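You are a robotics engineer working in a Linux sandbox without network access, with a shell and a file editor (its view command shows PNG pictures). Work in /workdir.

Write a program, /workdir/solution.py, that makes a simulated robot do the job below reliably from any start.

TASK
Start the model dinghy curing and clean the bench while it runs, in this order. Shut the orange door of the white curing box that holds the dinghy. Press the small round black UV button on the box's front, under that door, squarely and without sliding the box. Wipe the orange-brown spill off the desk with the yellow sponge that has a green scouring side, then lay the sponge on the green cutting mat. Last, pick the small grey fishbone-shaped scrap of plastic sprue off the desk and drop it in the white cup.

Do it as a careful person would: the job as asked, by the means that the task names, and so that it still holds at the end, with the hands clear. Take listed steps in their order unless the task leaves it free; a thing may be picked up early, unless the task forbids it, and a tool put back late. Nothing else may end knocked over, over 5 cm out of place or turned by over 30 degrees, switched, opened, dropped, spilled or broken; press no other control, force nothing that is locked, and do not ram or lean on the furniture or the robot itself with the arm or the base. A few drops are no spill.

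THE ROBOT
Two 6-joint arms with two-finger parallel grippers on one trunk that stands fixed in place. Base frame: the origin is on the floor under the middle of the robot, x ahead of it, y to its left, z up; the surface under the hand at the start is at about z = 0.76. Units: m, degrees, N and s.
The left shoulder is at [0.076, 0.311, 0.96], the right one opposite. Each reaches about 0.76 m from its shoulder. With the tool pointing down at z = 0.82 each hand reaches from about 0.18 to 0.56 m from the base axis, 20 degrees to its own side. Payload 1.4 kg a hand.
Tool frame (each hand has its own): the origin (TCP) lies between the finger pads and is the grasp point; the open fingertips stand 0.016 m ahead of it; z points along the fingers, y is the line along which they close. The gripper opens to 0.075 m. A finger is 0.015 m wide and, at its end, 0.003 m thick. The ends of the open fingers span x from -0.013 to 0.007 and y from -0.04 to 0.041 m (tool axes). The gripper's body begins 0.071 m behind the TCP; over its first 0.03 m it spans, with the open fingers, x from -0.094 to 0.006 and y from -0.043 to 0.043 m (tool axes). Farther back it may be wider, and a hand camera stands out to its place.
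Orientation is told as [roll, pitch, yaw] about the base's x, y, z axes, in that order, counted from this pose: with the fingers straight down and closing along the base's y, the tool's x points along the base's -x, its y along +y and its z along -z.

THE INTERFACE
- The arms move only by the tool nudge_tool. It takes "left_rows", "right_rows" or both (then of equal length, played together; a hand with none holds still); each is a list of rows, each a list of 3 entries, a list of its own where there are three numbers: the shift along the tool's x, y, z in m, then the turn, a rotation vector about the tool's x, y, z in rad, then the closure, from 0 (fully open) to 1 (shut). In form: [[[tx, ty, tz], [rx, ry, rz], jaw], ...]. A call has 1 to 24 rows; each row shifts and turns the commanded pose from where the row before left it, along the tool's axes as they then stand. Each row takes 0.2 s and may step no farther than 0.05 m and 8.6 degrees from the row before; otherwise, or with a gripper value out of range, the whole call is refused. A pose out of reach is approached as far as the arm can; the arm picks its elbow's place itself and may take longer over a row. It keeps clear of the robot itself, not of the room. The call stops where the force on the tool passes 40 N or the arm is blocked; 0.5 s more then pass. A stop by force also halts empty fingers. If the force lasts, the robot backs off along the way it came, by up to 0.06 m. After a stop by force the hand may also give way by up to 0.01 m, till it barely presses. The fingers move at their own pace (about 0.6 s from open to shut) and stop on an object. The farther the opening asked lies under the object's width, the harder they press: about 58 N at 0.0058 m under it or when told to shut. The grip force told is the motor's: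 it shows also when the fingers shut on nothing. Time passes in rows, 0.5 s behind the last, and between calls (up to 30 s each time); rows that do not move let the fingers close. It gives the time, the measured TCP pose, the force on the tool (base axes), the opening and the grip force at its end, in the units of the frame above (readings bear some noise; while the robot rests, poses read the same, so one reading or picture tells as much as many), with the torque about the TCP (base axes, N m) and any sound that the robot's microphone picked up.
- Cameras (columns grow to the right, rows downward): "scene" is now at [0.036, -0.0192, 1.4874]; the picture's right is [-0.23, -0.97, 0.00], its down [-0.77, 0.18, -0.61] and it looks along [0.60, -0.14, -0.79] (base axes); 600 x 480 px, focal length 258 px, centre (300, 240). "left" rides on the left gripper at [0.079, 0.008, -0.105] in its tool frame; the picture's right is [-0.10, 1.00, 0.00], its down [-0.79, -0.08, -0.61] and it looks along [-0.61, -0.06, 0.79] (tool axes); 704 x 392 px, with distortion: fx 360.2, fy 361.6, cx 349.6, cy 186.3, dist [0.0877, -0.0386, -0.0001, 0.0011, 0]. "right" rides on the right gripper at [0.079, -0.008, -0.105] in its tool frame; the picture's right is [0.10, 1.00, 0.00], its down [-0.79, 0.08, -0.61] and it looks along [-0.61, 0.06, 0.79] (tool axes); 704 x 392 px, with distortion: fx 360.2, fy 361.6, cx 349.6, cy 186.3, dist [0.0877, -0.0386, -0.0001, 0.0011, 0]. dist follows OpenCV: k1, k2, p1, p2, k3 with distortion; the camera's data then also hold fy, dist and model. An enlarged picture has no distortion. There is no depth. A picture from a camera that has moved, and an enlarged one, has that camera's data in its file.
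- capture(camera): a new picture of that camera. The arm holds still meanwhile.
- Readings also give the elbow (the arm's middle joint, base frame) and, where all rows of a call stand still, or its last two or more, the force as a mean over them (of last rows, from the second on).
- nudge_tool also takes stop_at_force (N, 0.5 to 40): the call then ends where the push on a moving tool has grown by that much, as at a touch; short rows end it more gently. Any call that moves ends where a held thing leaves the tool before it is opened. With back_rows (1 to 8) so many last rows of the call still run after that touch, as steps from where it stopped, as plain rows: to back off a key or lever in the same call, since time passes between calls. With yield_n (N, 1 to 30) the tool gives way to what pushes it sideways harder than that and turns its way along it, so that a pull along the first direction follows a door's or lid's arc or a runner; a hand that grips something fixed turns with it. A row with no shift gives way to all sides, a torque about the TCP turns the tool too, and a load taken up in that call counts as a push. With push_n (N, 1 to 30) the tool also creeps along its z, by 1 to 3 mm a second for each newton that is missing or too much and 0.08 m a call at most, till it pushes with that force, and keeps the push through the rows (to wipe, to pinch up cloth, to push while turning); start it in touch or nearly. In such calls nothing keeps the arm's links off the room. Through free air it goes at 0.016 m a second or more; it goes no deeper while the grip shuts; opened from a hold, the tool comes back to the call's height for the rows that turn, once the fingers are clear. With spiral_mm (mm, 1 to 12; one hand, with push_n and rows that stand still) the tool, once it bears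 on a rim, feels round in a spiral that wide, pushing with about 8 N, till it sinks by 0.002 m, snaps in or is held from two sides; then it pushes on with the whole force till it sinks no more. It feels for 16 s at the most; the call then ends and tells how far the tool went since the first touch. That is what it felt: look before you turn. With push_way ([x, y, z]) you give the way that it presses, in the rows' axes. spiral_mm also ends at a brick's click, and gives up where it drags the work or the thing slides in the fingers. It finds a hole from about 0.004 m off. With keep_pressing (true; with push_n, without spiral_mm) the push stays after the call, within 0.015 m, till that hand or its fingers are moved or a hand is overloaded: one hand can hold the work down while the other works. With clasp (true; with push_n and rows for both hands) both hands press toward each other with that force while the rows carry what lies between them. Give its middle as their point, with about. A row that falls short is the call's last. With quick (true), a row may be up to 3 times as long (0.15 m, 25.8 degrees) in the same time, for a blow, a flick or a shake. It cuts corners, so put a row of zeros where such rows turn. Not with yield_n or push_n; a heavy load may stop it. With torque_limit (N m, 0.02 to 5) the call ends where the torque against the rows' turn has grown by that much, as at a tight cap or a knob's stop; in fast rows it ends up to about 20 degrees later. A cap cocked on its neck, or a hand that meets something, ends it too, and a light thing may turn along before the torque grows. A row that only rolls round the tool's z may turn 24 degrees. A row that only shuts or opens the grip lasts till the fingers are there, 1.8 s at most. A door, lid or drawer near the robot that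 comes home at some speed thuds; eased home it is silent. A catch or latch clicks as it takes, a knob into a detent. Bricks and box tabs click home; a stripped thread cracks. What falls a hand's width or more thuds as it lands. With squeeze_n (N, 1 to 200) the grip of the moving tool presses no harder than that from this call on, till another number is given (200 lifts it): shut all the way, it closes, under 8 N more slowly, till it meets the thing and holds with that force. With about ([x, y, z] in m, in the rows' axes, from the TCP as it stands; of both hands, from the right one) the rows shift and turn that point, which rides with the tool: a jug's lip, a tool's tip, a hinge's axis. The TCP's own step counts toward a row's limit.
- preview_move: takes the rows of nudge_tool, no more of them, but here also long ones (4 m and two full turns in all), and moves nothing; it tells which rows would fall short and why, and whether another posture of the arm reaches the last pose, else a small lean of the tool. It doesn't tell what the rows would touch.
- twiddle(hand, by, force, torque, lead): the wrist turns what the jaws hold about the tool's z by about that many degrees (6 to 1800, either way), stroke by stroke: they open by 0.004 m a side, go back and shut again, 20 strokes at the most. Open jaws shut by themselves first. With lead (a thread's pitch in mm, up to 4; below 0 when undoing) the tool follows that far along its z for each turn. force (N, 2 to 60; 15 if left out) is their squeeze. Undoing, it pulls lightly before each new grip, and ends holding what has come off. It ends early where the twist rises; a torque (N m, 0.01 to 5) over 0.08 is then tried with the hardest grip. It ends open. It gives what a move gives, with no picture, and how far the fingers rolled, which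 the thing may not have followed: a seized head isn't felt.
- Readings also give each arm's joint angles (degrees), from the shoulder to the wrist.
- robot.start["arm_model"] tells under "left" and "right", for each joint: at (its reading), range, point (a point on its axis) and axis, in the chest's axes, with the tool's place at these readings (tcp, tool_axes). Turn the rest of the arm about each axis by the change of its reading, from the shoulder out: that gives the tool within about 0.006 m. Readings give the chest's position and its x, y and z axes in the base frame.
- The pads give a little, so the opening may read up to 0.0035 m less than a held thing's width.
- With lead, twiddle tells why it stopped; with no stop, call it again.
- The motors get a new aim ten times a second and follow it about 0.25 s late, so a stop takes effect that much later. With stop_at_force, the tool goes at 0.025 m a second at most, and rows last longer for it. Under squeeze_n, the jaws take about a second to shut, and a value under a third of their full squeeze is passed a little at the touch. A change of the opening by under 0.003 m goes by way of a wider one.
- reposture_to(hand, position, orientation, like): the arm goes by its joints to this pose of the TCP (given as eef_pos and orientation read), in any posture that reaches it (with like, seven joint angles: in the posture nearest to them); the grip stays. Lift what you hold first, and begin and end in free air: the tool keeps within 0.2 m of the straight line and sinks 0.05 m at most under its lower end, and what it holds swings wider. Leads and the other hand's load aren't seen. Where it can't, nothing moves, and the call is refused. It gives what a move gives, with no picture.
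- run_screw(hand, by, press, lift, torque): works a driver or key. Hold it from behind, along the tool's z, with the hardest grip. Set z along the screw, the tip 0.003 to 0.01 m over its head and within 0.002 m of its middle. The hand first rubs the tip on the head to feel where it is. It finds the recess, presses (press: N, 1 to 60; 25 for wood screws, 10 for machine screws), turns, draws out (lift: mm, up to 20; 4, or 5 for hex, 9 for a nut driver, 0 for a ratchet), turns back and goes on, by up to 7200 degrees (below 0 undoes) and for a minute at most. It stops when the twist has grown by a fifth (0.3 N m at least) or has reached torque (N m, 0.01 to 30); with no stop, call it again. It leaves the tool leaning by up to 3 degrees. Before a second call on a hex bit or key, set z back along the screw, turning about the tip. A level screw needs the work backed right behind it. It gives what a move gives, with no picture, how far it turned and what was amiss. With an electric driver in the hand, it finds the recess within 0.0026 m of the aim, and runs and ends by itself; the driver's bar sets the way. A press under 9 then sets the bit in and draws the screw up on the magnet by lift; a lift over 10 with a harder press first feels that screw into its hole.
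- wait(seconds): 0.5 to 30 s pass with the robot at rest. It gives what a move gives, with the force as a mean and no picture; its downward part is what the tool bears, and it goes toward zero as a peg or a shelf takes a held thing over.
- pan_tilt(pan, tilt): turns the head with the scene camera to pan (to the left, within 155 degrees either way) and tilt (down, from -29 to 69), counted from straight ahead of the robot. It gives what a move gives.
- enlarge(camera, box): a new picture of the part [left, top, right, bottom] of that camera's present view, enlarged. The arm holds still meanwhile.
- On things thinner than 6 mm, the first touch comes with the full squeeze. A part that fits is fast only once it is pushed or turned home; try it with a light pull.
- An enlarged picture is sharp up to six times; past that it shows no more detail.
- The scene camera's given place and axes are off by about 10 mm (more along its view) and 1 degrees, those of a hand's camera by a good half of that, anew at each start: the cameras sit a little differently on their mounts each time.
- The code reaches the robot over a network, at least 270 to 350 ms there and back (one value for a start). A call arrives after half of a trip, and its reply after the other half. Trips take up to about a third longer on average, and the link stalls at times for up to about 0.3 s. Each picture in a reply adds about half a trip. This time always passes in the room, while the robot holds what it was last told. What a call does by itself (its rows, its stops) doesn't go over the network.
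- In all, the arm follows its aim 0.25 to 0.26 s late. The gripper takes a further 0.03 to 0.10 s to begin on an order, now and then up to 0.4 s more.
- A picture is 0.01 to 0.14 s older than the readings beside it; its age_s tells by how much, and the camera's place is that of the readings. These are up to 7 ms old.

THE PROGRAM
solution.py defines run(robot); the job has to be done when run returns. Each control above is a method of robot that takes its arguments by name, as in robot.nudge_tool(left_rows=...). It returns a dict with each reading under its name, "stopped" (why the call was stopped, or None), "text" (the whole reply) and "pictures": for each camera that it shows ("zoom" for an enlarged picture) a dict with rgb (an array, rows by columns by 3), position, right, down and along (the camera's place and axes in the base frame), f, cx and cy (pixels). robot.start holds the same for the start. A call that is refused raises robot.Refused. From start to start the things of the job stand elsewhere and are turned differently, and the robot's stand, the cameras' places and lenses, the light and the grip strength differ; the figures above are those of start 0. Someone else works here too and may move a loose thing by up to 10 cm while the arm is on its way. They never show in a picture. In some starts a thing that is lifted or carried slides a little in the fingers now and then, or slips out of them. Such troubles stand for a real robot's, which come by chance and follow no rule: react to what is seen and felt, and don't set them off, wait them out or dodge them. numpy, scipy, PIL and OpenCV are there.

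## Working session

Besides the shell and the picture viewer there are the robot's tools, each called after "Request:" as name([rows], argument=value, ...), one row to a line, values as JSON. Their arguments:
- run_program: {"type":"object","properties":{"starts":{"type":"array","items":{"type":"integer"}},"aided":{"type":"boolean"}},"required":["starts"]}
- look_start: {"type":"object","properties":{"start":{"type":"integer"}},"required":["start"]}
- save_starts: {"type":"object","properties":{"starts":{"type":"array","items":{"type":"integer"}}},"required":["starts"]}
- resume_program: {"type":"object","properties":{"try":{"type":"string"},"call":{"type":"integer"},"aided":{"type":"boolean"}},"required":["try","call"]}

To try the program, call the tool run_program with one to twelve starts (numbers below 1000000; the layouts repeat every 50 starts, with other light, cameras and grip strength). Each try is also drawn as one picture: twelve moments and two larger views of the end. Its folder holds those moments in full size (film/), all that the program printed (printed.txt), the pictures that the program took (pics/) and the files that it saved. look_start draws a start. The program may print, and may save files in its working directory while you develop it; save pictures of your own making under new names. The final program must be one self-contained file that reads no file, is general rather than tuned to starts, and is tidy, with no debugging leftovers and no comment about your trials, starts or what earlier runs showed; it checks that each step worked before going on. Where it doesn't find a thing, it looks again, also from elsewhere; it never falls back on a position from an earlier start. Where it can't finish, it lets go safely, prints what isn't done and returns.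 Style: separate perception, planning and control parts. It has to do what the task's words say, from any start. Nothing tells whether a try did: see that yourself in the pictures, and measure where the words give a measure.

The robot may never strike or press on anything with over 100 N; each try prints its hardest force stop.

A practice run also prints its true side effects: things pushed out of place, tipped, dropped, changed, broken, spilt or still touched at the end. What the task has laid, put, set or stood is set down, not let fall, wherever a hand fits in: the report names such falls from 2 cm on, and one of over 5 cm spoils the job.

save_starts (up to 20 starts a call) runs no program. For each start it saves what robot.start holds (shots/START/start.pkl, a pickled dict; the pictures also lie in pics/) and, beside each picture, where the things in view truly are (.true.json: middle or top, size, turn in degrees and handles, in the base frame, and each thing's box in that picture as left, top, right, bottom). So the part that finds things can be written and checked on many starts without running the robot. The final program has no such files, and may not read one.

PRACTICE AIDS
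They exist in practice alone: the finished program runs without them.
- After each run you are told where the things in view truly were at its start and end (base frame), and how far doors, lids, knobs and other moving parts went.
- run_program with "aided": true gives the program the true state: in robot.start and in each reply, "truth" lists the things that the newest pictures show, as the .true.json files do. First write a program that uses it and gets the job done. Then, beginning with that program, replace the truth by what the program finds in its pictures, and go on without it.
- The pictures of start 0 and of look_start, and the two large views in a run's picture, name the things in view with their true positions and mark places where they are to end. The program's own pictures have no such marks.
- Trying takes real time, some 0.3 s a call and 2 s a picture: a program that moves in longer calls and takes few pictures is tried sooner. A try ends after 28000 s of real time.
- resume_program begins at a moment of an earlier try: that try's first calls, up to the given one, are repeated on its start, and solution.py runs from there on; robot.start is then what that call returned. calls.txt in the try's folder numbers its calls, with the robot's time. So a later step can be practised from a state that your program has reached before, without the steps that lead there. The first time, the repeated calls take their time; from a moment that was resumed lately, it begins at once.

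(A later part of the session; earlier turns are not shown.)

```bash
cd /workdir && cat src/e_job.py
```

```text
# =============================================================================
# The job
# =============================================================================

HEAD_DIRECTIONS = ((3.0, 55.0), (25.0, 50.0), (-20.0, 50.0), (3.0, 42.0))
FINDERS = {"cup": find_cup, "sponge": find_sponge, "sprue": find_sprue}
NEAR_FINDERS = {"cup": trace_cup, "sponge": partial(find_sponge, near=True), "sprue": partial(find_sprue, near=True)}
ONE_DROP, FEW_DROPS = 2e-5, 8e-5
TRIES = 10


class Job:
    """Each step first looks whether it is done. If not, it acts; it is then called again."""

    def __init__(self, robot):
        self.head, self.bench = Head(robot), Bench()
        self.left, self.right = Hand(robot, "left"), Hand(robot, "right")
        self.arms, self.home_direction = [], None
        self.idle_display = self.stained = None
        self.cup_home, self.cup_turn = None, 0.0
        self.cup_was_missed = self.sponge_taken = self.sprue_taken = False

    def hand_of(self, arm):
        return self.left if arm.side > 0 else self.right

    # ---- Looking ----------------------------------------------------------------

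    def park(self):
        for hand in (self.left, self.right):
            if apart(hand.goal, rest_pose(hand.arm)) > 0.05:
                hand.travel(rest_pose(hand.arm), self.bench.solids())
            hand.renew_command()

    def box_view(self):
        return self.head.close_up(apply(self.bench.box, [-0.03, 0.0, 0.1]), 0.17)

    def map_fixtures(self):
        """Find the mat, calibrate the head camera on it, and find the box and its door."""
        bench, head = self.bench, self.head
        for direction in HEAD_DIRECTIONS:
            head.turn(*direction)
            try:
                mat = rough_mat(head.frame)
                correction, bench.mat = calibrate_head(head.close_up(mat[:3, 3], 0.21), mat)
            except Trouble:
                continue
            head.correct(correction)
            bench.box = find_box(head.frame, [0.6, 0.0], 0.45)
            if bench.box is not None:
                bench.box = find_box(self.box_view(), bench.box[:3, 3], 0.03)
            if bench.box is not None:
                self.home_direction = direction
                return
        raise DeadEnd("not found: mat or box")

    def desk_views(self, from_elsewhere):
        """Views of the desk, each with the point that it is aimed at: by the head, and then from elsewhere."""
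        mat, box = self.bench.mat[:3, 3], self.bench.box[:3, 3]
        middles = [0.5 * (mat + box) - [0.13, -0.08, 0.0], mat + [0.05, 0.05, 0.0], box - [0.25, -0.1, 0.0]]
        for middle in middles:
            yield self.head.close_up(middle, 0.3), middle
        if from_elsewhere:
            for direction in HEAD_DIRECTIONS[1:3]:
                self.head.turn(*direction)
                view = self.head.close_up(middles[0], 0.3)
                self.head.turn(*self.home_direction)
                yield view, middles[0]
            for arm, middle in itertools.product(self.arms, (box - [0.12, 0.0, 0.0], middles[0], middles[1])):
                pose = overview_pose(arm, middle, 0.0)
                if arm.slack(arm.joints(pose))[0] > 2.0:
                    self.hand_of(arm).travel(pose, self.bench.solids())
                    view = self.hand_of(arm).look()
                    self.park()
                    yield view, middle

    def survey(self, *needed):
        """With the arms parked, bring the loose things' poses up to date. Those needed are searched for."""
        self.park()
        missing = set(FINDERS)
        for count, (view, middle) in enumerate(self.desk_views(from_elsewhere=True), 1):
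            for name in sorted(missing):
                pose = FINDERS[name](view, middle, 0.36)
                if pose is not None:
                    setattr(self.bench, name, pose)
                    missing.remove(name)
            if not missing or (count >= 3 and missing.isdisjoint(needed)):
                return
        raise DeadEnd("not found: " + ", ".join(sorted(missing.intersection(needed))))

    def map_spill(self):
        for view, middle in self.desk_views(from_elsewhere=True):
            self.stained = find_spill(view, middle, 0.25)
            if self.stained is not None:
                self.bench.spill = self.stained[is_wet(view, self.stained[None])[0]]
                return
        raise DeadEnd("not found: spill")

    def look_at_spill(self, overlooked):
        """Bring up to date what is left of the spill. Drops of less than that area count as none."""
        wet = self.stained[is_wet(self.head.close_up(self.stained.mean(0), 0.15), self.stained[None])[0]]
        self.bench.spill = wet if len(wet) * SPILL_GRID ** 2 > overlooked else wet[:0]

    def check_cup(self, hand):
        """Before the hand goes low: is the cup, if the head can see its place, still there?

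        The arm's shadow can hide the cup too, so a cup that is merely not seen stops the hand only once.
        """
        if self.bench.cup is None:
            return
        place = self.bench.cup[:3, 3]
        seen = find_cup(self.head.close_up(place, 0.16), place, 0.12)
        outline = place + grid([-CUP_RADIUS, CUP_RADIUS], [-CUP_RADIUS, CUP_RADIUS], [0.0, CUP_HEIGHT]).reshape(-1, 3)
        in_sight = hidden_part(hand.arm, hand.joints, hand.load, self.head.eye, outline)[0] == 0.0
        if seen is None and in_sight and not self.cup_was_missed:
            self.cup_was_missed = True
            raise Trouble("the cup is not where it was")
        if seen is not None and apart(seen, self.bench.cup) > 0.025:
            raise Trouble("the cup has been moved")

    def sprue_shows_in_cup(self):
        """Unless the sprue is seen on the desk, look into the cup: with the head, then from above with a hand."""
        self.bench.sprue = None
        self.survey("cup")
        if self.bench.sprue is not None:
            return False
        place = self.bench.cup[:3, 3]
        if sprue_is_in_cup(self.head.close_up(place, 0.06), self.bench.cup):
            return True
        for arm in self.arms:
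            pose = plan_look_into_cup(arm, self.bench)
            if pose is not None:
                self.hand_of(arm).travel(pose, self.bench.solids())
                view = self.hand_of(arm).look()
                self.park()
                seen = trace_cup(view, place, 0.03)
                if seen is not None and sprue_is_in_cup(view, seen):
                    return True
        return False

    def calibrate(self, hand):
        """Find the hand camera's true place by the fingertips, then the arm's true shape by the mat."""
        views, joints = [], []
        hand.open_to(FULL_OPENING)
        for turn in (-20.0, 20.0, 0.0, -35.0, 35.0):
            hand.travel(overview_pose(hand.arm, self.bench.mat[:3, 3], turn), self.bench.solids())
            views.append(hand.look())
            joints.append(hand.joints)
            mount = calibrate_mount(views, hand.told_mount, hand.opening) if len(views) > 1 else None
            if mount is not None:
                arm = calibrate_arm(hand.arm.side, list(zip(joints, map(mat_outline, views))), mount, self.bench.mat)
                if arm is not None:
                    hand.arm, hand.mount = arm, mount
                    self.arms.append(arm)
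                    return
        raise Trouble("the %s arm could not be calibrated" % hand.name)

    # ---- Taking and leaving things ----------------------------------------------

    def home_in(self, hand, name, grasp, opening):
        """Bring the open hand close over a grasp, going by its own camera.

        Tells where the thing appears to the hand, and the grasp on it there.
        """
        seen = expected = getattr(self.bench, name)
        grip = np.linalg.inv(expected) @ grasp
        self.bench.tried_grasps.append(grasp)
        hand.open_to(opening)
        hand.travel(approach(grasp)[0], self.bench.solids())
        if name != "cup":
            self.check_cup(hand)
        for reach in (0.035, 0.015, 0.015):
            before, seen = seen, NEAR_FINDERS[name](hand.look(), seen[:3, 3], reach)
            if seen is None:
                raise Trouble("the %s is not where it was" % name)
            turn = (yaw_of(seen) - yaw_of(expected) + 90.0) % 180.0 - 90.0
            if abs(turn) > 20.0 or apart(seen, expected) > 0.035:
                raise Trouble("the %s has been moved" % name)
            seen = on_desk(seen[0, 3], seen[1, 3], yaw_of(expected) + turn, seen[2, 3])
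            if reach < 0.02 and apart(seen, before) < 0.004:
                break
            hand.line(approach(seen @ grip)[1], step=0.012)
        return seen, seen @ grip

    def straddle(self, hand, name, seen, grasp):
        """Lower the open fingers round a thing. A sponge that tilts under a fingertip is noticed before it topples."""
        hand.creep_toward(grasp, (0.037, 0.034, 0.03, 0.025, 0.02, 0.015))
        if name == "sponge":
            now = find_sponge(hand.look(), seen[:3, 3], 0.015, near=True)
            if now is None or np.linalg.norm((now - seen)[:3, 3]) > 0.006:
                raise Trouble("the sponge does not lie still between the fingers")
        hand.creep_toward(grasp, (0.007, 0.0))

    def withdraw(self, hand, opening):
        hand.open_to(opening)
        hand.line(hand.pose, plan_withdrawal(hand.arm, hand.pose, self.bench.solids(), opening), step=0.012)

    def release_sponge(self, hand):
        """Lift the open fingers off the sponge and feel whether it clings to them. If so, take it down again."""
        for _ in range(3):
            hand.open_to(FULL_OPENING)
            down = hand.pose
            hand.line(down, shifted(drawn_back(down, 0.025), 0.022 * UP), step=0.008)
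            hand.shut(8.0)
            if hand.is_shut:
                return self.withdraw(hand, 0.0)
            hand.taken_at = down
            hand.line(down, step=0.005)
        raise Trouble("the sponge clings to the fingers")

    def let_go(self):
        """Set down what a hand still holds, here or else where it was taken. Draw the hands back and park them."""
        for hand in (self.left, self.right):
            if hand.taken_at is None and apart(hand.goal, rest_pose(hand.arm)) < 0.05:
                continue
            hand.renew_command()
            if hand.still_holds():
                if not can_set_down(hand.arm, self.bench, hand.goal, hand.taken_at, hand.opening, hand.load):
                    hand.travel(shifted(hand.taken_at, 0.05 * UP), self.bench.solids())
                hand.line(shifted(hand.goal, (hand.taken_at[2, 3] - hand.goal[2, 3] - 0.002) * UP), step=0.005)
                hand.open_to(FULL_OPENING)
            self.withdraw(hand, FULL_OPENING * (1 - hand.jaw))
        self.park()

    def move_cup(self, places, turns=(0.0, -30.0, 30.0, -60.0, 60.0), place_costs=0.0):
        """Carry the cup, just clear of the desk, to one of the places. Tells to which."""
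        bench = self.bench
        arm, grasp, place, turn = plan_cup_move(self.arms, bench, places, turns, place_costs)
        hand, shift = self.hand_of(arm), place - bench.cup[:3, 3]
        seen, grasp = self.home_in(hand, "cup", grasp, FULL_OPENING)
        self.straddle(hand, "cup", seen, grasp)
        hand.grip("cup", 8.0, 0.044, 0.062)
        if self.cup_home is None:
            self.cup_home = bench.cup
        way = [carried(hand.pose, seen[:3, 3], part * shift, part * turn) for part in np.linspace(0.0, 1.0, 5)]
        try:
            hand.line(*[shifted(pose, CUP_LIFT * UP) for pose in way], step=0.008)
            hand.line(shifted(way[-1], -0.004 * UP), step=0.003)
            hand.settle(tries=1)
        finally:
            moved = hand.pose @ np.linalg.inv(hand.taken_at)
            bench.cup = on_desk(*apply(moved, bench.cup[:3, 3])[:2])
            self.cup_turn += yaw_of(moved)
        bench.tried_grasps.clear()
        self.withdraw(hand, FULL_OPENING)
        return place

    def make_room_for(self, plan):
        """Move the cup to where it lets the plan succeed. Tells whether there is such a place."""
        places = cup_places_that_allow(plan, self.arms, self.bench)
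        if len(places):
            self.move_cup(places)
        return len(places) > 0

    def drag_sprue_nearer(self):
        arm, touch, shift = plan_sprue_drag(self.arms, self.bench)
        hand = self.hand_of(arm)
        _, touch = self.home_in(hand, "sprue", touch, SPRUE_OPENING)
        hand.open_to(0.0)
        hand.line(shifted(touch, 0.01 * UP), step=0.008)
        hand.settle()
        hand.line(shifted(touch, -0.005 * UP), shifted(touch, shift - 0.005 * UP), step=0.004, keep_trim=True)
        self.withdraw(hand, 0.0)

    def carry_sponge(self, hand, held, end):
        start = hand.goal @ held
        hand.line(*plan_low_carry(hand.arm, self.bench, held, shifted(start, (end[2, 3] - start[2, 3]) * UP), end))

    # ---- Steps ------------------------------------------------------------------

    def get_ready(self):
        self.park()
        if self.home_direction is None:
            self.map_fixtures()
        self.bench.door_angle = find_door_angle(self.box_view(), self.bench.box) or 0.0
        if not self.arms:
            self.calibrate(self.left)
            self.park()
        if self.stained is None:
            self.map_spill()
        if len(self.arms) < 2:
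            self.calibrate(self.right)
        return True

    def cup_is_clear_of_box(self):
        """Stands the cup aside if the door would hit it or it bars the way to the button."""
        bench, arm = self.bench, self.left.arm
        self.survey("cup")
        if cup_gap_to_start(arm, bench, bench.cup[None, :3, 3])[0] > 0.012:
            return True
        places = free_cup_places(bench)
        try:
            self.move_cup(places[cup_gap_to_start(arm, bench, places) > 0.025])
        except DeadEnd:
            if not DOOR_SHUT < bench.door_angle < DOOR_WIDE - 15.0:
                raise
            self.open_door_wide()
        return False

    def open_door_wide(self):
        """Makes way for a hand to a cup that stands behind the door."""
        bench, hand = self.bench, self.left
        way = door_way(door_pull_pose, bench.box, bench.door_angle - 10.0, DOOR_WIDE)
        hand.open_to(0.0)
        hand.travel(shifted(way[0], 0.05 * UP), bench.solids())
        hand.line(*way, step=0.006)
        bench.door_angle = DOOR_WIDE
        hand.line(way[-3], shifted(way[-3], 0.06 * UP), step=0.008)

    def shut_door(self):
        bench, hand = self.bench, self.left
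        self.park()
        angle = find_door_angle(self.box_view(), bench.box)
        if angle is None:
            raise Trouble("the door is not to be seen")
        bench.door_angle = angle
        if angle < DOOR_SHUT:
            return True
        if not self.cup_is_clear_of_box():
            return False
        aimed = 13.0
        way = door_way(door_push_pose, bench.box, angle + 14.0, aimed)
        hand.open_to(0.0)
        hand.travel(drawn_back(way[0], 0.02), bench.solids())
        self.check_cup(hand)
        hand.line(*way, step=0.01)
        before = np.inf
        for _ in range(8):
            angle = find_door_angle(self.box_view(), bench.box)
            if angle is None or angle < 0.4 or before - 0.3 < angle < DOOR_SHUT or aimed < -10.0:
                break
            before, aimed = angle, aimed - (angle - 3.0 if angle > 5.0 else angle)
            hand.line(door_push_pose(bench.box, aimed), step=0.003 if angle > 5.0 else 0.0005)
        bench.door_angle = angle or 0.0
        self.withdraw(hand, 0.0)
        return False

    def press_button(self):
        bench, hand = self.bench, self.left
        if bench.door_angle >= DOOR_SHUT:
            raise DeadEnd("the UV light is not to be started with the door open")
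        self.park()
        display = read_display(self.box_view(), bench.box)
        if self.idle_display is None:
            self.idle_display = display
        if (display * self.idle_display).sum() < 0.8:
            return True
        if not self.cup_is_clear_of_box():
            return False
        roll = plan_press(hand.arm, bench)
        hand.open_to(0.0)
        hand.travel(press_way(bench.box, roll)[0], bench.solids())
        self.check_cup(hand)
        seen = self.sight_button(hand, button_views(bench.box, roll), bench.box)
        seen = self.sight_button(hand, [press_pose(seen, roll, 0.026, aside=aside) for aside in (0.0, -0.008)], seen)
        hand.line(press_pose(seen, roll, 0.009), step=0.006, keep_trim=True)
        hand.settle(0.002)
        hand.press_till_click(press_pose(seen, roll, 0.005), seen[:3, 0], 0.014)
        hand.line(press_pose(seen, roll, 0.015, 0.006), press_pose(seen, roll, 0.06, 0.035), step=0.012)
        return False

    def sight_button(self, hand, poses, box):
        """Look from one pose after the other until the button shows. Tells where the box appears to the hand."""
        for pose in poses:
            hand.line(pose, step=0.008, keep_trim=True)
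            hand.settle(0.002)
            seen = find_button(hand.look(), box)
            if seen is not None:
                return seen
        raise Trouble("the button is not to be seen")

    def put_cup_back(self):
        """To where it was taken from or, if the hand has no room there, close by."""
        if self.cup_home is None:
            return True
        self.survey("cup")
        if apart(self.bench.cup, self.cup_home) < 0.01 and abs(self.cup_turn) < 15.0:
            self.cup_home = None
            return True
        places = spots(self.cup_home[:3, 3], 0.02, 0.01).reshape(-1, 3)
        misses = np.linalg.norm(places - self.cup_home[:3, 3], axis=1)
        self.cup_home = on_desk(*self.move_cup(places, [-self.cup_turn], 1.5 * misses)[:2])
        return False

    def wipe_and_lay_sponge(self):
        bench = self.bench
        self.survey("sponge")
        if self.sponge_taken:
            self.look_at_spill(FEW_DROPS)
        corners = apply(np.linalg.inv(bench.mat) @ bench.sponge, grid([-0.5, 0.5], [-0.5, 0.5], [0.0]) * SPONGE_SIZE)
        if not len(bench.spill) and (np.abs(corners[..., :2]) < MAT_SIZE[:2] / 2).all():
            return True
        plan = plan_sponge_grasp(self.arms, bench)
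        if plan is None:
            if not self.make_room_for(plan_sponge_grasp):
                raise DeadEnd("the sponge is out of reach")
            return False
        hand = self.hand_of(plan[0])
        seen, grasp = self.home_in(hand, "sponge", plan[1], FULL_OPENING)
        self.straddle(hand, "sponge", seen, grasp)
        hand.grip("sponge", 15.0, 0.02, 0.068)
        held, offset = np.linalg.inv(hand.pose) @ seen, seen[:3, 3] - bench.sponge[:3, 3]
        hand.load, bench.sponge, self.sponge_taken = sponge_load(held), None, True
        for depth in (0.008, 0.01, 0.012, 0.014):
            if not len(bench.spill):
                break
            strokes = shifted(plan_wipe(hand.arm, bench, held)[0], offset)
            self.carry_sponge(hand, held, strokes[0])
            self.check_cup(hand)
            hand.line(*shifted(strokes @ np.linalg.inv(held), -depth * UP), step=0.01)
            aside = plan_step_aside(hand.arm, bench, shifted(hand.goal, (depth + SPONGE_LIFT) * UP), hand.load,
                                    self.head.eye, self.stained[::7])
            self.carry_sponge(hand, held, shifted(aside @ held, -SPONGE_LIFT * UP))
            self.look_at_spill(ONE_DROP)
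        end = plan_laying(hand.arm, bench, held)[0]
        self.carry_sponge(hand, held, shifted(end, offset))
        hand.line(shifted(end @ np.linalg.inv(held), offset - 0.003 * UP), step=0.005)
        bench.sponge = end
        self.release_sponge(hand)
        return False

    def drop_sprue(self):
        bench = self.bench
        if self.sprue_taken and self.sprue_shows_in_cup():
            return True
        self.survey("sprue", "cup")
        plan = plan_sprue_grasp(self.arms, bench)
        if plan is None:
            if not self.make_room_for(plan_sprue_grasp):
                self.drag_sprue_nearer()
            return False
        hand = self.hand_of(plan[0])
        seen, grasp = self.home_in(hand, "sprue", plan[1], SPRUE_OPENING)
        hand.touch_desk(grasp)
        hand.grip("sprue", 20.0, 0.018, 0.032)
        held = np.linalg.inv(grasp) @ seen
        hand.load, self.sprue_taken = sprue_load(held), True
        hand.line(shifted(grasp, 0.05 * UP), step=0.008)
        way = self.aim_at_cup(hand, held)
        hand.line(shifted(hand.goal, max(way[0][2, 3] - hand.goal[2, 3], 0.0) * UP), way[0], step=0.012)
        hand.settle()
        hand.line(way[1], step=0.008)
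        hand.settle()
        hand.line(way[2], step=0.005, keep_trim=True)
        if hand.shortfall > 0.011:
            hand.line(way[1], way[0], step=0.008)
            raise Trouble("the sprue does not go into the cup")
        hand.open_to(SPRUE_OPENING)
        hand.line(shifted(hand.goal, 0.035 * UP), step=0.008)
        self.withdraw(hand, SPRUE_OPENING)
        return False

    def aim_at_cup(self, hand, held):
        """Carry the sprue near the cup. Tells the way into it, going by the hand's camera."""
        bench = self.bench
        for side in (1, -1, 1):
            way, spare = plan_drop(hand.arm, bench, held)
            if spare < 0.002:
                raise Trouble("the cup is out of reach")
            hand.travel(plan_cup_view(hand.arm, bench, held, way[0], side), bench.solids())
            seen = trace_cup(hand.look(), bench.cup[:3, 3], 0.035)
            if seen is not None and apart(seen, bench.cup) < 0.035:
                return shifted(way, seen[:3, 3] - bench.cup[:3, 3])
            nearby = spots(bench.cup[:3, 3], 0.12, 0.03).reshape(-1, 3)
            hand.travel(plan_step_aside(hand.arm, bench, shifted(hand.taken_at, 0.09 * UP), hand.load,
                                        self.head.eye, nearby), bench.solids())
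            seen = find_cup(self.head.close_up(bench.cup[:3, 3], 0.2), bench.cup[:3, 3], 0.15)
            if seen is None:
                break
            bench.cup = seen
        raise Trouble("the cup is not where it was")

    def attempt(self, step):
        """Call a step until it finds itself done, letting go safely after each trouble."""
        for _ in range(TRIES):
            try:
                if step():
                    return True
            except Exception as trouble:
                print("Trouble:", trouble)
                self.recover()
                if isinstance(trouble, DeadEnd):
                    break
        return False

    def recover(self):
        for _ in range(3):
            try:
                return self.let_go()
            except Exception as trouble:
                print("Trouble while letting go:", trouble)


def run(robot):
    job = Job(robot)
    steps = [("shut the door", job.shut_door),
             ("press the UV button", job.press_button),
             (None, job.put_cup_back),  # May be left till the end if something is in its way.
             ("wipe the spill and lay the sponge on the mat", job.wipe_and_lay_sponge),
             ("drop the sprue in the cup", job.drop_sprue),
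             ("put the cup back", job.put_cup_back)]
    ready = job.attempt(job.get_ready)
    not_done = [name for name, step in steps if not (ready and job.attempt(step)) and name]
    job.recover()
    print("Not done: " + "; ".join(not_done) if not_done else "All done.")
```

```bash
cd /workdir && cat src/a_head.py src/d_ctrl.py
```

```text
"""Start the curing box and clean the bench.

The head camera maps the desk, each arm is calibrated on the cutting mat, and
every grasp or press is aimed once more through the camera of its own hand.

Parts: geometry, perception, planning, control, and the job that uses them.
Units are metres, degrees and newtons. Poses are 4 x 4 matrices in the base frame.
"""
import copy
import itertools
from dataclasses import dataclass, field, replace
from functools import partial

import cv2
import numpy as np
from scipy.optimize import least_squares
from scipy.spatial.transform import Rotation

# =============================================================================
# Geometry
# =============================================================================

UP = np.array([0.0, 0.0, 1.0])
DESK_Z = 0.76
# The front left top corner of the plate that the robot's arms stand on.
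STAND_CORNER = (0.155, 0.42, 0.895)

# Sizes of the things. Each has its own frame on the desk, with z up.
MAT_SIZE = np.array([0.22, 0.30, 0.003])
SPONGE_SIZE, SCOURER_THICKNESS = np.array([0.092, 0.062, 0.032]), 0.006
SPRUE_LENGTH, RIB_SPACING = 0.06, 0.021
CUP_RADIUS, CUP_FOOT_RADIUS, CUP_HEIGHT = 0.028, 0.0225, 0.06
# The box's frame is under the middle of its front, with x pointing into it.
BOX_SIZE = np.array([0.18, 0.20, 0.19])
BUTTON, BUTTON_RADIUS, RING_RADIUS = np.array([-0.004, -0.065, 0.027]), 0.0088, 0.00725
DISPLAY, DISPLAY_HALF = np.array([0.0, 0.01, 0.031]), np.array([0.0295, 0.0105])
HINGE = np.array([-0.003, 0.101, 0.0])
DOOR_WIDTH, DOOR_BOTTOM = 0.20, 0.052
SPILL_GRID = 0.003

# Between the ends of the fingers, in the tool frame: their foremost point, and the middle of their width.
FINGERTIP, PAD_END = np.array([0.004, 0.0, 0.016]), np.array([0.0, 0.0, 0.016])
FULL_OPENING, HAND_CAMERA = 0.075, (0.079, 0.0, -0.105)
TOOL_DOWN = np.diag([-1.0, 1.0, -1.0])


class Trouble(Exception):
    """A try at a step of the job went wrong."""


class DeadEnd(Trouble):
    """Trying the step again would not help."""


def rotation(axes, angles):
    return Rotation.from_euler(axes, angles, degrees=True).as_matrix()


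def rigid(turn, place):
    """Poses from rotation matrices and positions (both may be stacked)."""
    turn, place = np.asarray(turn), np.asarray(place)
    pose = np.zeros(np.broadcast_shapes(turn.shape[:-2], place.shape[:-1]) + (4, 4))
    pose[..., :3, :3], pose[..., :3, 3], pose[..., 3, 3] = turn, place, 1.0
    return pose


def on_desk(x, y, yaw=0.0, z=DESK_Z):
    return rigid(rotation("z", yaw), [x, y, z])


def apply(pose, points):
    return np.asarray(points) @ pose[:3, :3].T + pose[:3, 3]


def shifted(pose, shift):
    return rigid(pose[..., :3, :3], pose[..., :3, 3] + shift)


def yaw_of(pose):
    return np.degrees(np.arctan2(pose[1, 0], pose[0, 0]))


def direction(heading):
    return np.array([np.cos(np.radians(heading)), np.sin(np.radians(heading)), 0.0])


def apart(first, second):
    """Distance along the desk between two poses."""
    return np.linalg.norm(first[:2, 3] - second[:2, 3])


def tool_pose(point, heading, tilt, roll=0.0, tool_point=(0.0, 0.0, 0.0)):
    """Pose with tool_point at point, the fingers leaning by tilt from straight down toward heading."""
    angles = np.stack(np.broadcast_arrays(heading, np.negative(tilt), roll), -1)
    turn = rotation("ZYZ", angles.reshape(-1, 3)).reshape(angles.shape + (3,)) @ TOOL_DOWN
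    return rigid(turn, point - turn @ np.asarray(tool_point))


def between(start, end, step=0.02, turn_step=4.0):
    """Poses along the straight way from start (left out) to end."""
    turn = Rotation.from_matrix(start[:3, :3].T @ end[:3, :3]).as_rotvec(degrees=True)
    shift = end[:3, 3] - start[:3, 3]
    count = int(np.ceil(max(np.linalg.norm(shift) / step, np.linalg.norm(turn) / turn_step, 1.0)))
    part = np.arange(1, count + 1)[:, None] / count
    return rigid(start[:3, :3] @ Rotation.from_rotvec(part * turn, degrees=True).as_matrix(),
                 start[:3, 3] + part * shift)


def door_pose(box, angle):
    """Frame at the hinge: the door runs along -y and its outer face looks along -x."""
    return box @ rigid(rotation("z", -angle), HINGE)


class Arm:
    """Kinematics of one arm. Joints: swing, shoulder, elbow, wrist pitch, wrist yaw, roll."""

    LOW = np.array([-140.0, -88.0, 2.0, -88.0, -88.0, -118.0])
    HIGH = np.array([140.0, 118.0, 175.0, 88.0, 88.0, 118.0])
    SHOULDER_OUT, UPPER, WRIST = 0.02, 0.264, 0.074
    FORE, FORE_BEND = np.hypot(0.245, 0.06), np.arctan2(0.06, 0.245)
    WRIST_TO_TOOL = np.array([0.044, 0.0, 0.1663])

    def __init__(self, side, offsets=np.zeros(6), shift=np.zeros(3)):
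        """offsets and shift are what the true joints and base differ by from those read."""
        self.side, self.offsets, self.shift = side, offsets, shift
        self.base = np.array([0.06, 0.3 * side, 0.96]) + shift

    def links(self, joints):
        """Tool poses, and the places of elbow, wrist pitch motor and wrist yaw motor."""
        swing, shoulder, elbow, pitch, yaw, roll = np.radians(np.atleast_2d(joints) + self.offsets).T
        out = np.stack([np.cos(swing), np.sin(swing), 0 * swing], -1)

        def along(angle):
            return out * np.sin(angle)[:, None] + UP * np.cos(angle)[:, None]

        lean = shoulder + elbow + pitch - np.pi
        at_elbow = self.base + self.SHOULDER_OUT * out + self.UPPER * along(shoulder)
        at_pitch = at_elbow + self.FORE * along(shoulder + elbow - self.FORE_BEND)
        at_wrist = at_pitch - self.WRIST * along(lean)
        turn = (Rotation.from_euler("z", swing[:, None])
                * Rotation.from_euler("YXZ", np.c_[lean, yaw, roll])).as_matrix() @ TOOL_DOWN
        tool = rigid(turn, at_wrist + turn @ self.WRIST_TO_TOOL)
        return tool, at_elbow, at_pitch, at_wrist + 0.055 * along(lean + np.pi / 2)

    def pose(self, joints):
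        poses = self.links(joints)[0]
        return poses[0] if np.ndim(joints) == 1 else poses

    def joints(self, poses):
        """Joint angles for tool poses; not-a-number where a pose is too far away."""
        stack = np.reshape(poses, (-1, 4, 4))
        wrist = stack[:, :3, 3] - stack[:, :3, :3] @ self.WRIST_TO_TOOL - self.base
        swing = np.arctan2(wrist[:, 1], wrist[:, 0])
        local = Rotation.from_euler("z", -swing[:, None]).as_matrix() @ stack[:, :3, :3] @ TOOL_DOWN
        lean = np.arctan2(local[:, 0, 2], local[:, 2, 2])
        yaw = -np.arcsin(np.clip(local[:, 1, 2], -1, 1))
        roll = np.arctan2(local[:, 1, 0], local[:, 1, 1])
        out = np.hypot(wrist[:, 0], wrist[:, 1]) - self.SHOULDER_OUT + self.WRIST * np.sin(lean)
        up = wrist[:, 2] + self.WRIST * np.cos(lean)
        span = np.hypot(out, up)
        with np.errstate(invalid="ignore"):
            shoulder = np.arctan2(out, up) - np.arccos(
                (self.UPPER ** 2 + span ** 2 - self.FORE ** 2) / (2 * self.UPPER * span))
        elbow = np.arctan2(out - self.UPPER * np.sin(shoulder), up - self.UPPER * np.cos(shoulder))
        elbow = (elbow + self.FORE_BEND - shoulder) % (2 * np.pi)
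        joints = np.degrees(np.c_[swing, shoulder, elbow, lean - shoulder - elbow + np.pi, yaw, roll])
        joints -= self.offsets
        return joints[0] if np.ndim(poses) == 2 else joints

    def slack(self, joints):
        """Degrees left to the nearest joint limit or to a stretched elbow."""
        joints = np.atleast_2d(joints)
        room = np.minimum(joints - self.LOW, self.HIGH - joints).min(-1)
        return np.nan_to_num(np.minimum(room, (joints[:, 2] - 30.0) / 2), nan=-90.0)

    def heading_to(self, point):
        return np.degrees(np.arctan2(point[1] - self.base[1], point[0] - self.base[0]))
# =============================================================================
# Control
# =============================================================================

class Head:
    """Aims the head camera and takes its pictures."""

    def __init__(self, robot):
        self.robot, self.correction, self.frame, self.direction = robot, np.eye(4), None, None

    @property
    def eye(self):
        return self.frame.pose[:3, 3]

    def _view(self, reply, key):
        picture = reply["pictures"][key]
        return View(picture, camera_pose(picture) @ self.correction)

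    def turn(self, pan, tilt):
        if self.direction != (pan, tilt):
            self.robot.pan_tilt(pan=pan, tilt=tilt)
            self.frame, self.direction = self._view(self.robot.capture(camera="scene"), "scene"), (pan, tilt)

    def correct(self, correction):
        self.correction = self.correction @ correction
        self.frame = self.frame.seen_from(self.frame.pose @ correction)

    def close_up(self, point, radius):
        """An enlarged picture that shows about that far to both sides of the point."""
        size = np.array(self.frame.rgb.shape[1::-1])
        depth = (point - self.eye) @ self.frame.pose[:3, 2]
        half = np.array([5, 4]) * np.clip(round(self.frame.focal[0] * radius / depth / 5), 10, 40)
        middle = np.clip(self.frame.project(point), half, size - half).astype(int)
        box = np.r_[middle - half, middle + half].tolist()
        return self._view(self.robot.enlarge(camera="scene", box=box), "zoom")


class Hand:
    """Moves one arm. Poses given to it and told by it are true ones, as far as it is calibrated.

    It keeps two postures: the aim, where the arm is meant to be, and the command, which the robot was
    given. They differ by a trim that makes up for the soft joints.
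    """

    MAX_ROWS = 24

    def __init__(self, robot, name):
        self.robot, self.name = robot, name
        self.nominal = self.arm = Arm(1 if name == "left" else -1)
        self.reply, self.jaw, self.sounds = robot.start, 0.0, ""
        self.mount = self.told_mount = None
        self.aim = self.command = self.joints
        self.command_is_known = True
        self.taken_at, self.held_width, self.load = None, 0.0, ()

    @property
    def read_pose(self):
        return rigid(rotation("xyz", self.reply[self.name + "_orientation"]) @ TOOL_DOWN,
                     self.reply[self.name + "_eef_pos"])

    @property
    def joints(self):
        return self.nominal.joints(self.read_pose)

    @property
    def pose(self):
        return self.arm.pose(self.joints)

    @property
    def goal(self):
        return self.arm.pose(self.aim)

    @property
    def shortfall(self):
        return np.linalg.norm(self.pose[:3, 3] - self.goal[:3, 3])

    @property
    def opening(self):
        return self.reply[self.name + "_finger_gap"]

    @property
    def force(self):
        return np.array(self.reply[self.name + "_force"])

    @property
    def is_shut(self):
        return self.opening < 0.012

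    def still_holds(self):
        """Whether some of what the fingers took is between them, once they have come to rest."""
        before = np.inf
        while self.taken_at is not None and before - self.opening > 0.002:
            before, self.reply = self.opening, self.robot.wait(seconds=1.5)
        self.held_width = self.opening
        return self.taken_at is not None and self.opening > 0.0015

    def look(self):
        picture = self.robot.capture(camera=self.name)["pictures"][self.name]
        if self.mount is None:
            self.mount = self.told_mount = np.linalg.inv(self.read_pose) @ camera_pose(picture)
        return View(picture, self.pose @ self.mount)

    def _send(self, rows, **options):
        self.reply = self.robot.nudge_tool(**{self.name + "_rows": rows}, **options)
        self.sounds = " ".join(line for line in self.reply["text"].splitlines() if line.startswith("heard"))
        if self.reply["stopped"] or "out of reach" in self.reply["text"]:
            self.aim = self.command = self.joints
            self.command_is_known = False
            raise Trouble("the %s arm was stopped: %s" % (self.name, self.reply["stopped"] or "out of reach"))

    def _command(self, path):
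        """Command joint postures, one row each."""
        path = np.clip(path, Arm.LOW + 0.5, Arm.HIGH - 0.5)
        poses = self.nominal.pose(np.vstack([self.command, path]))
        poses = np.concatenate([poses[:1]] + [between(a, b, 0.048, 8.4) for a, b in zip(poses, poses[1:])])
        steps = np.linalg.inv(poses[:-1]) @ poses[1:]
        turns = Rotation.from_matrix(steps[:, :3, :3]).as_rotvec()
        rows = [[shift.tolist(), turn.tolist(), self.jaw] for shift, turn in zip(steps[:, :3, 3], turns)]
        for first in range(0, len(rows), self.MAX_ROWS):
            self._send(rows[first:first + self.MAX_ROWS])
        self.command = path[-1]

    def follow(self, path, keep_trim=False):
        """Run along joint postures. The trim is kept or faded out."""
        if self.arm.slack(path).min() < -3.0:
            raise Trouble("a pose is out of reach")
        fade = np.ones(len(path)) if keep_trim else np.linspace(1, 0, len(path) + 1)[1:]
        self._command(path + fade[:, None] * (self.command - self.aim))
        self.aim = path[-1]
        if self.taken_at is not None and self.is_shut and self.opening < self.held_width / 2:
            raise Trouble("the %s hand has lost what it held" % self.name)

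    def line(self, *poses, step=0.02, keep_trim=False):
        """Go straight from pose to pose, by step a row."""
        corners = [self.goal, *poses]
        way = np.concatenate([between(a, b, step, 6.0) for a, b in zip(corners, corners[1:])])
        self.follow(self.arm.joints(way), keep_trim)

    def travel(self, pose, solids):
        """Go to a pose through free air."""
        opening = max(self.opening, FULL_OPENING * (1 - self.jaw))
        path = plan_transit(self.arm, self.aim, pose, solids, opening, self.load)
        self.follow(np.vstack([path[1:-1:2], path[-1]]))

    def _trim_toward(self, aim):
        """Take a short step, with most of the present error added to the trim."""
        trim = self.command - self.aim + 0.75 * (self.aim - self.joints)
        self._command(aim + np.clip(trim, -4.0, 4.0)[None])
        self.aim = aim

    def settle(self, tolerance=0.003, tries=2):
        """Trim the command until the soft joints have brought the tool to its goal."""
        for _ in range(tries):
            if self.shortfall > tolerance:
                self._trim_toward(self.aim)

    def creep_toward(self, grasp, distances):
        """Go to these distances behind a grasp, trimming at each, so that the fingers keep to their line."""
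        path = self.arm.joints(np.array([drawn_back(grasp, distance) for distance in distances]))
        if self.arm.slack(path).min() < -3.0:
            raise Trouble("a pose is out of reach")
        for aim in path:
            self._trim_toward(aim)

    def touch_desk(self, grasp):
        """Set the fingertips on the desk, then ease off so that they don't skid when they shut."""
        self.line(shifted(grasp, 0.008 * UP), step=0.008)
        self.settle()
        self.line(shifted(grasp, -0.006 * UP), step=0.004, keep_trim=True)
        self.line(shifted(grasp, (self.pose[2, 3] - grasp[2, 3] - 0.002) * UP), keep_trim=True)

    def press_till_click(self, start, way, reach):
        """Creep from start along a direction until a key clicks, or something resists that is no key."""
        pushes = []
        for depth in np.arange(0.0, reach, 0.0012):
            self.line(shifted(start, depth * way), keep_trim=True)
            pushes.append(-self.force @ way)
            if "click" in self.sounds:
                return self._press_home(way, np.median(pushes) + 4.0)
            if len(pushes) > 3 and pushes[-1] > np.median(pushes) + 5.0:
                return

    def _press_home(self, way, most_push):
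        """Take a key a little beyond its click, but no harder than that."""
        at_click = self.pose[:3, 3]
        for _ in range(3):
            self.line(shifted(self.goal, 0.0006 * way), keep_trim=True)
            if (self.pose[:3, 3] - at_click) @ way > 0.0009 or -self.force @ way > most_push:
                return

    def renew_command(self):
        """After a stop the robot's command is only roughly known: give the aim as an absolute pose."""
        if self.command_is_known:
            return
        pose = self.nominal.pose(self.aim)
        angles = Rotation.from_matrix(pose[:3, :3] @ TOOL_DOWN).as_euler("xyz", degrees=True)
        try:
            self.reply = self.robot.reposture_to(hand=self.name, position=pose[:3, 3].tolist(),
                                                 orientation=angles.tolist(),
                                                 like=self.reply[self.name + "_joint angles"])
        except self.robot.Refused:
            return
        self.command, self.command_is_known = self.aim, True

    def open_to(self, opening):
        self.jaw, self.taken_at, self.load = float(np.clip(1 - opening / FULL_OPENING, 0, 1)), None, ()
        self._send([[[0, 0, 0], [0, 0, 0], self.jaw]] * 2)

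    def shut(self, force):
        self.jaw = 1.0
        self._send([[[0, 0, 0], [0, 0, 0], self.jaw]] * 4, squeeze_n=force)

    def grip(self, name, force, narrowest, widest):
        """Shut the fingers with that force on a thing whose width lies between the two."""
        self.shut(force)
        self.taken_at, self.held_width = self.pose, self.opening
        if not narrowest < self.opening < widest:
            raise Trouble("the %s was missed" % name)
```

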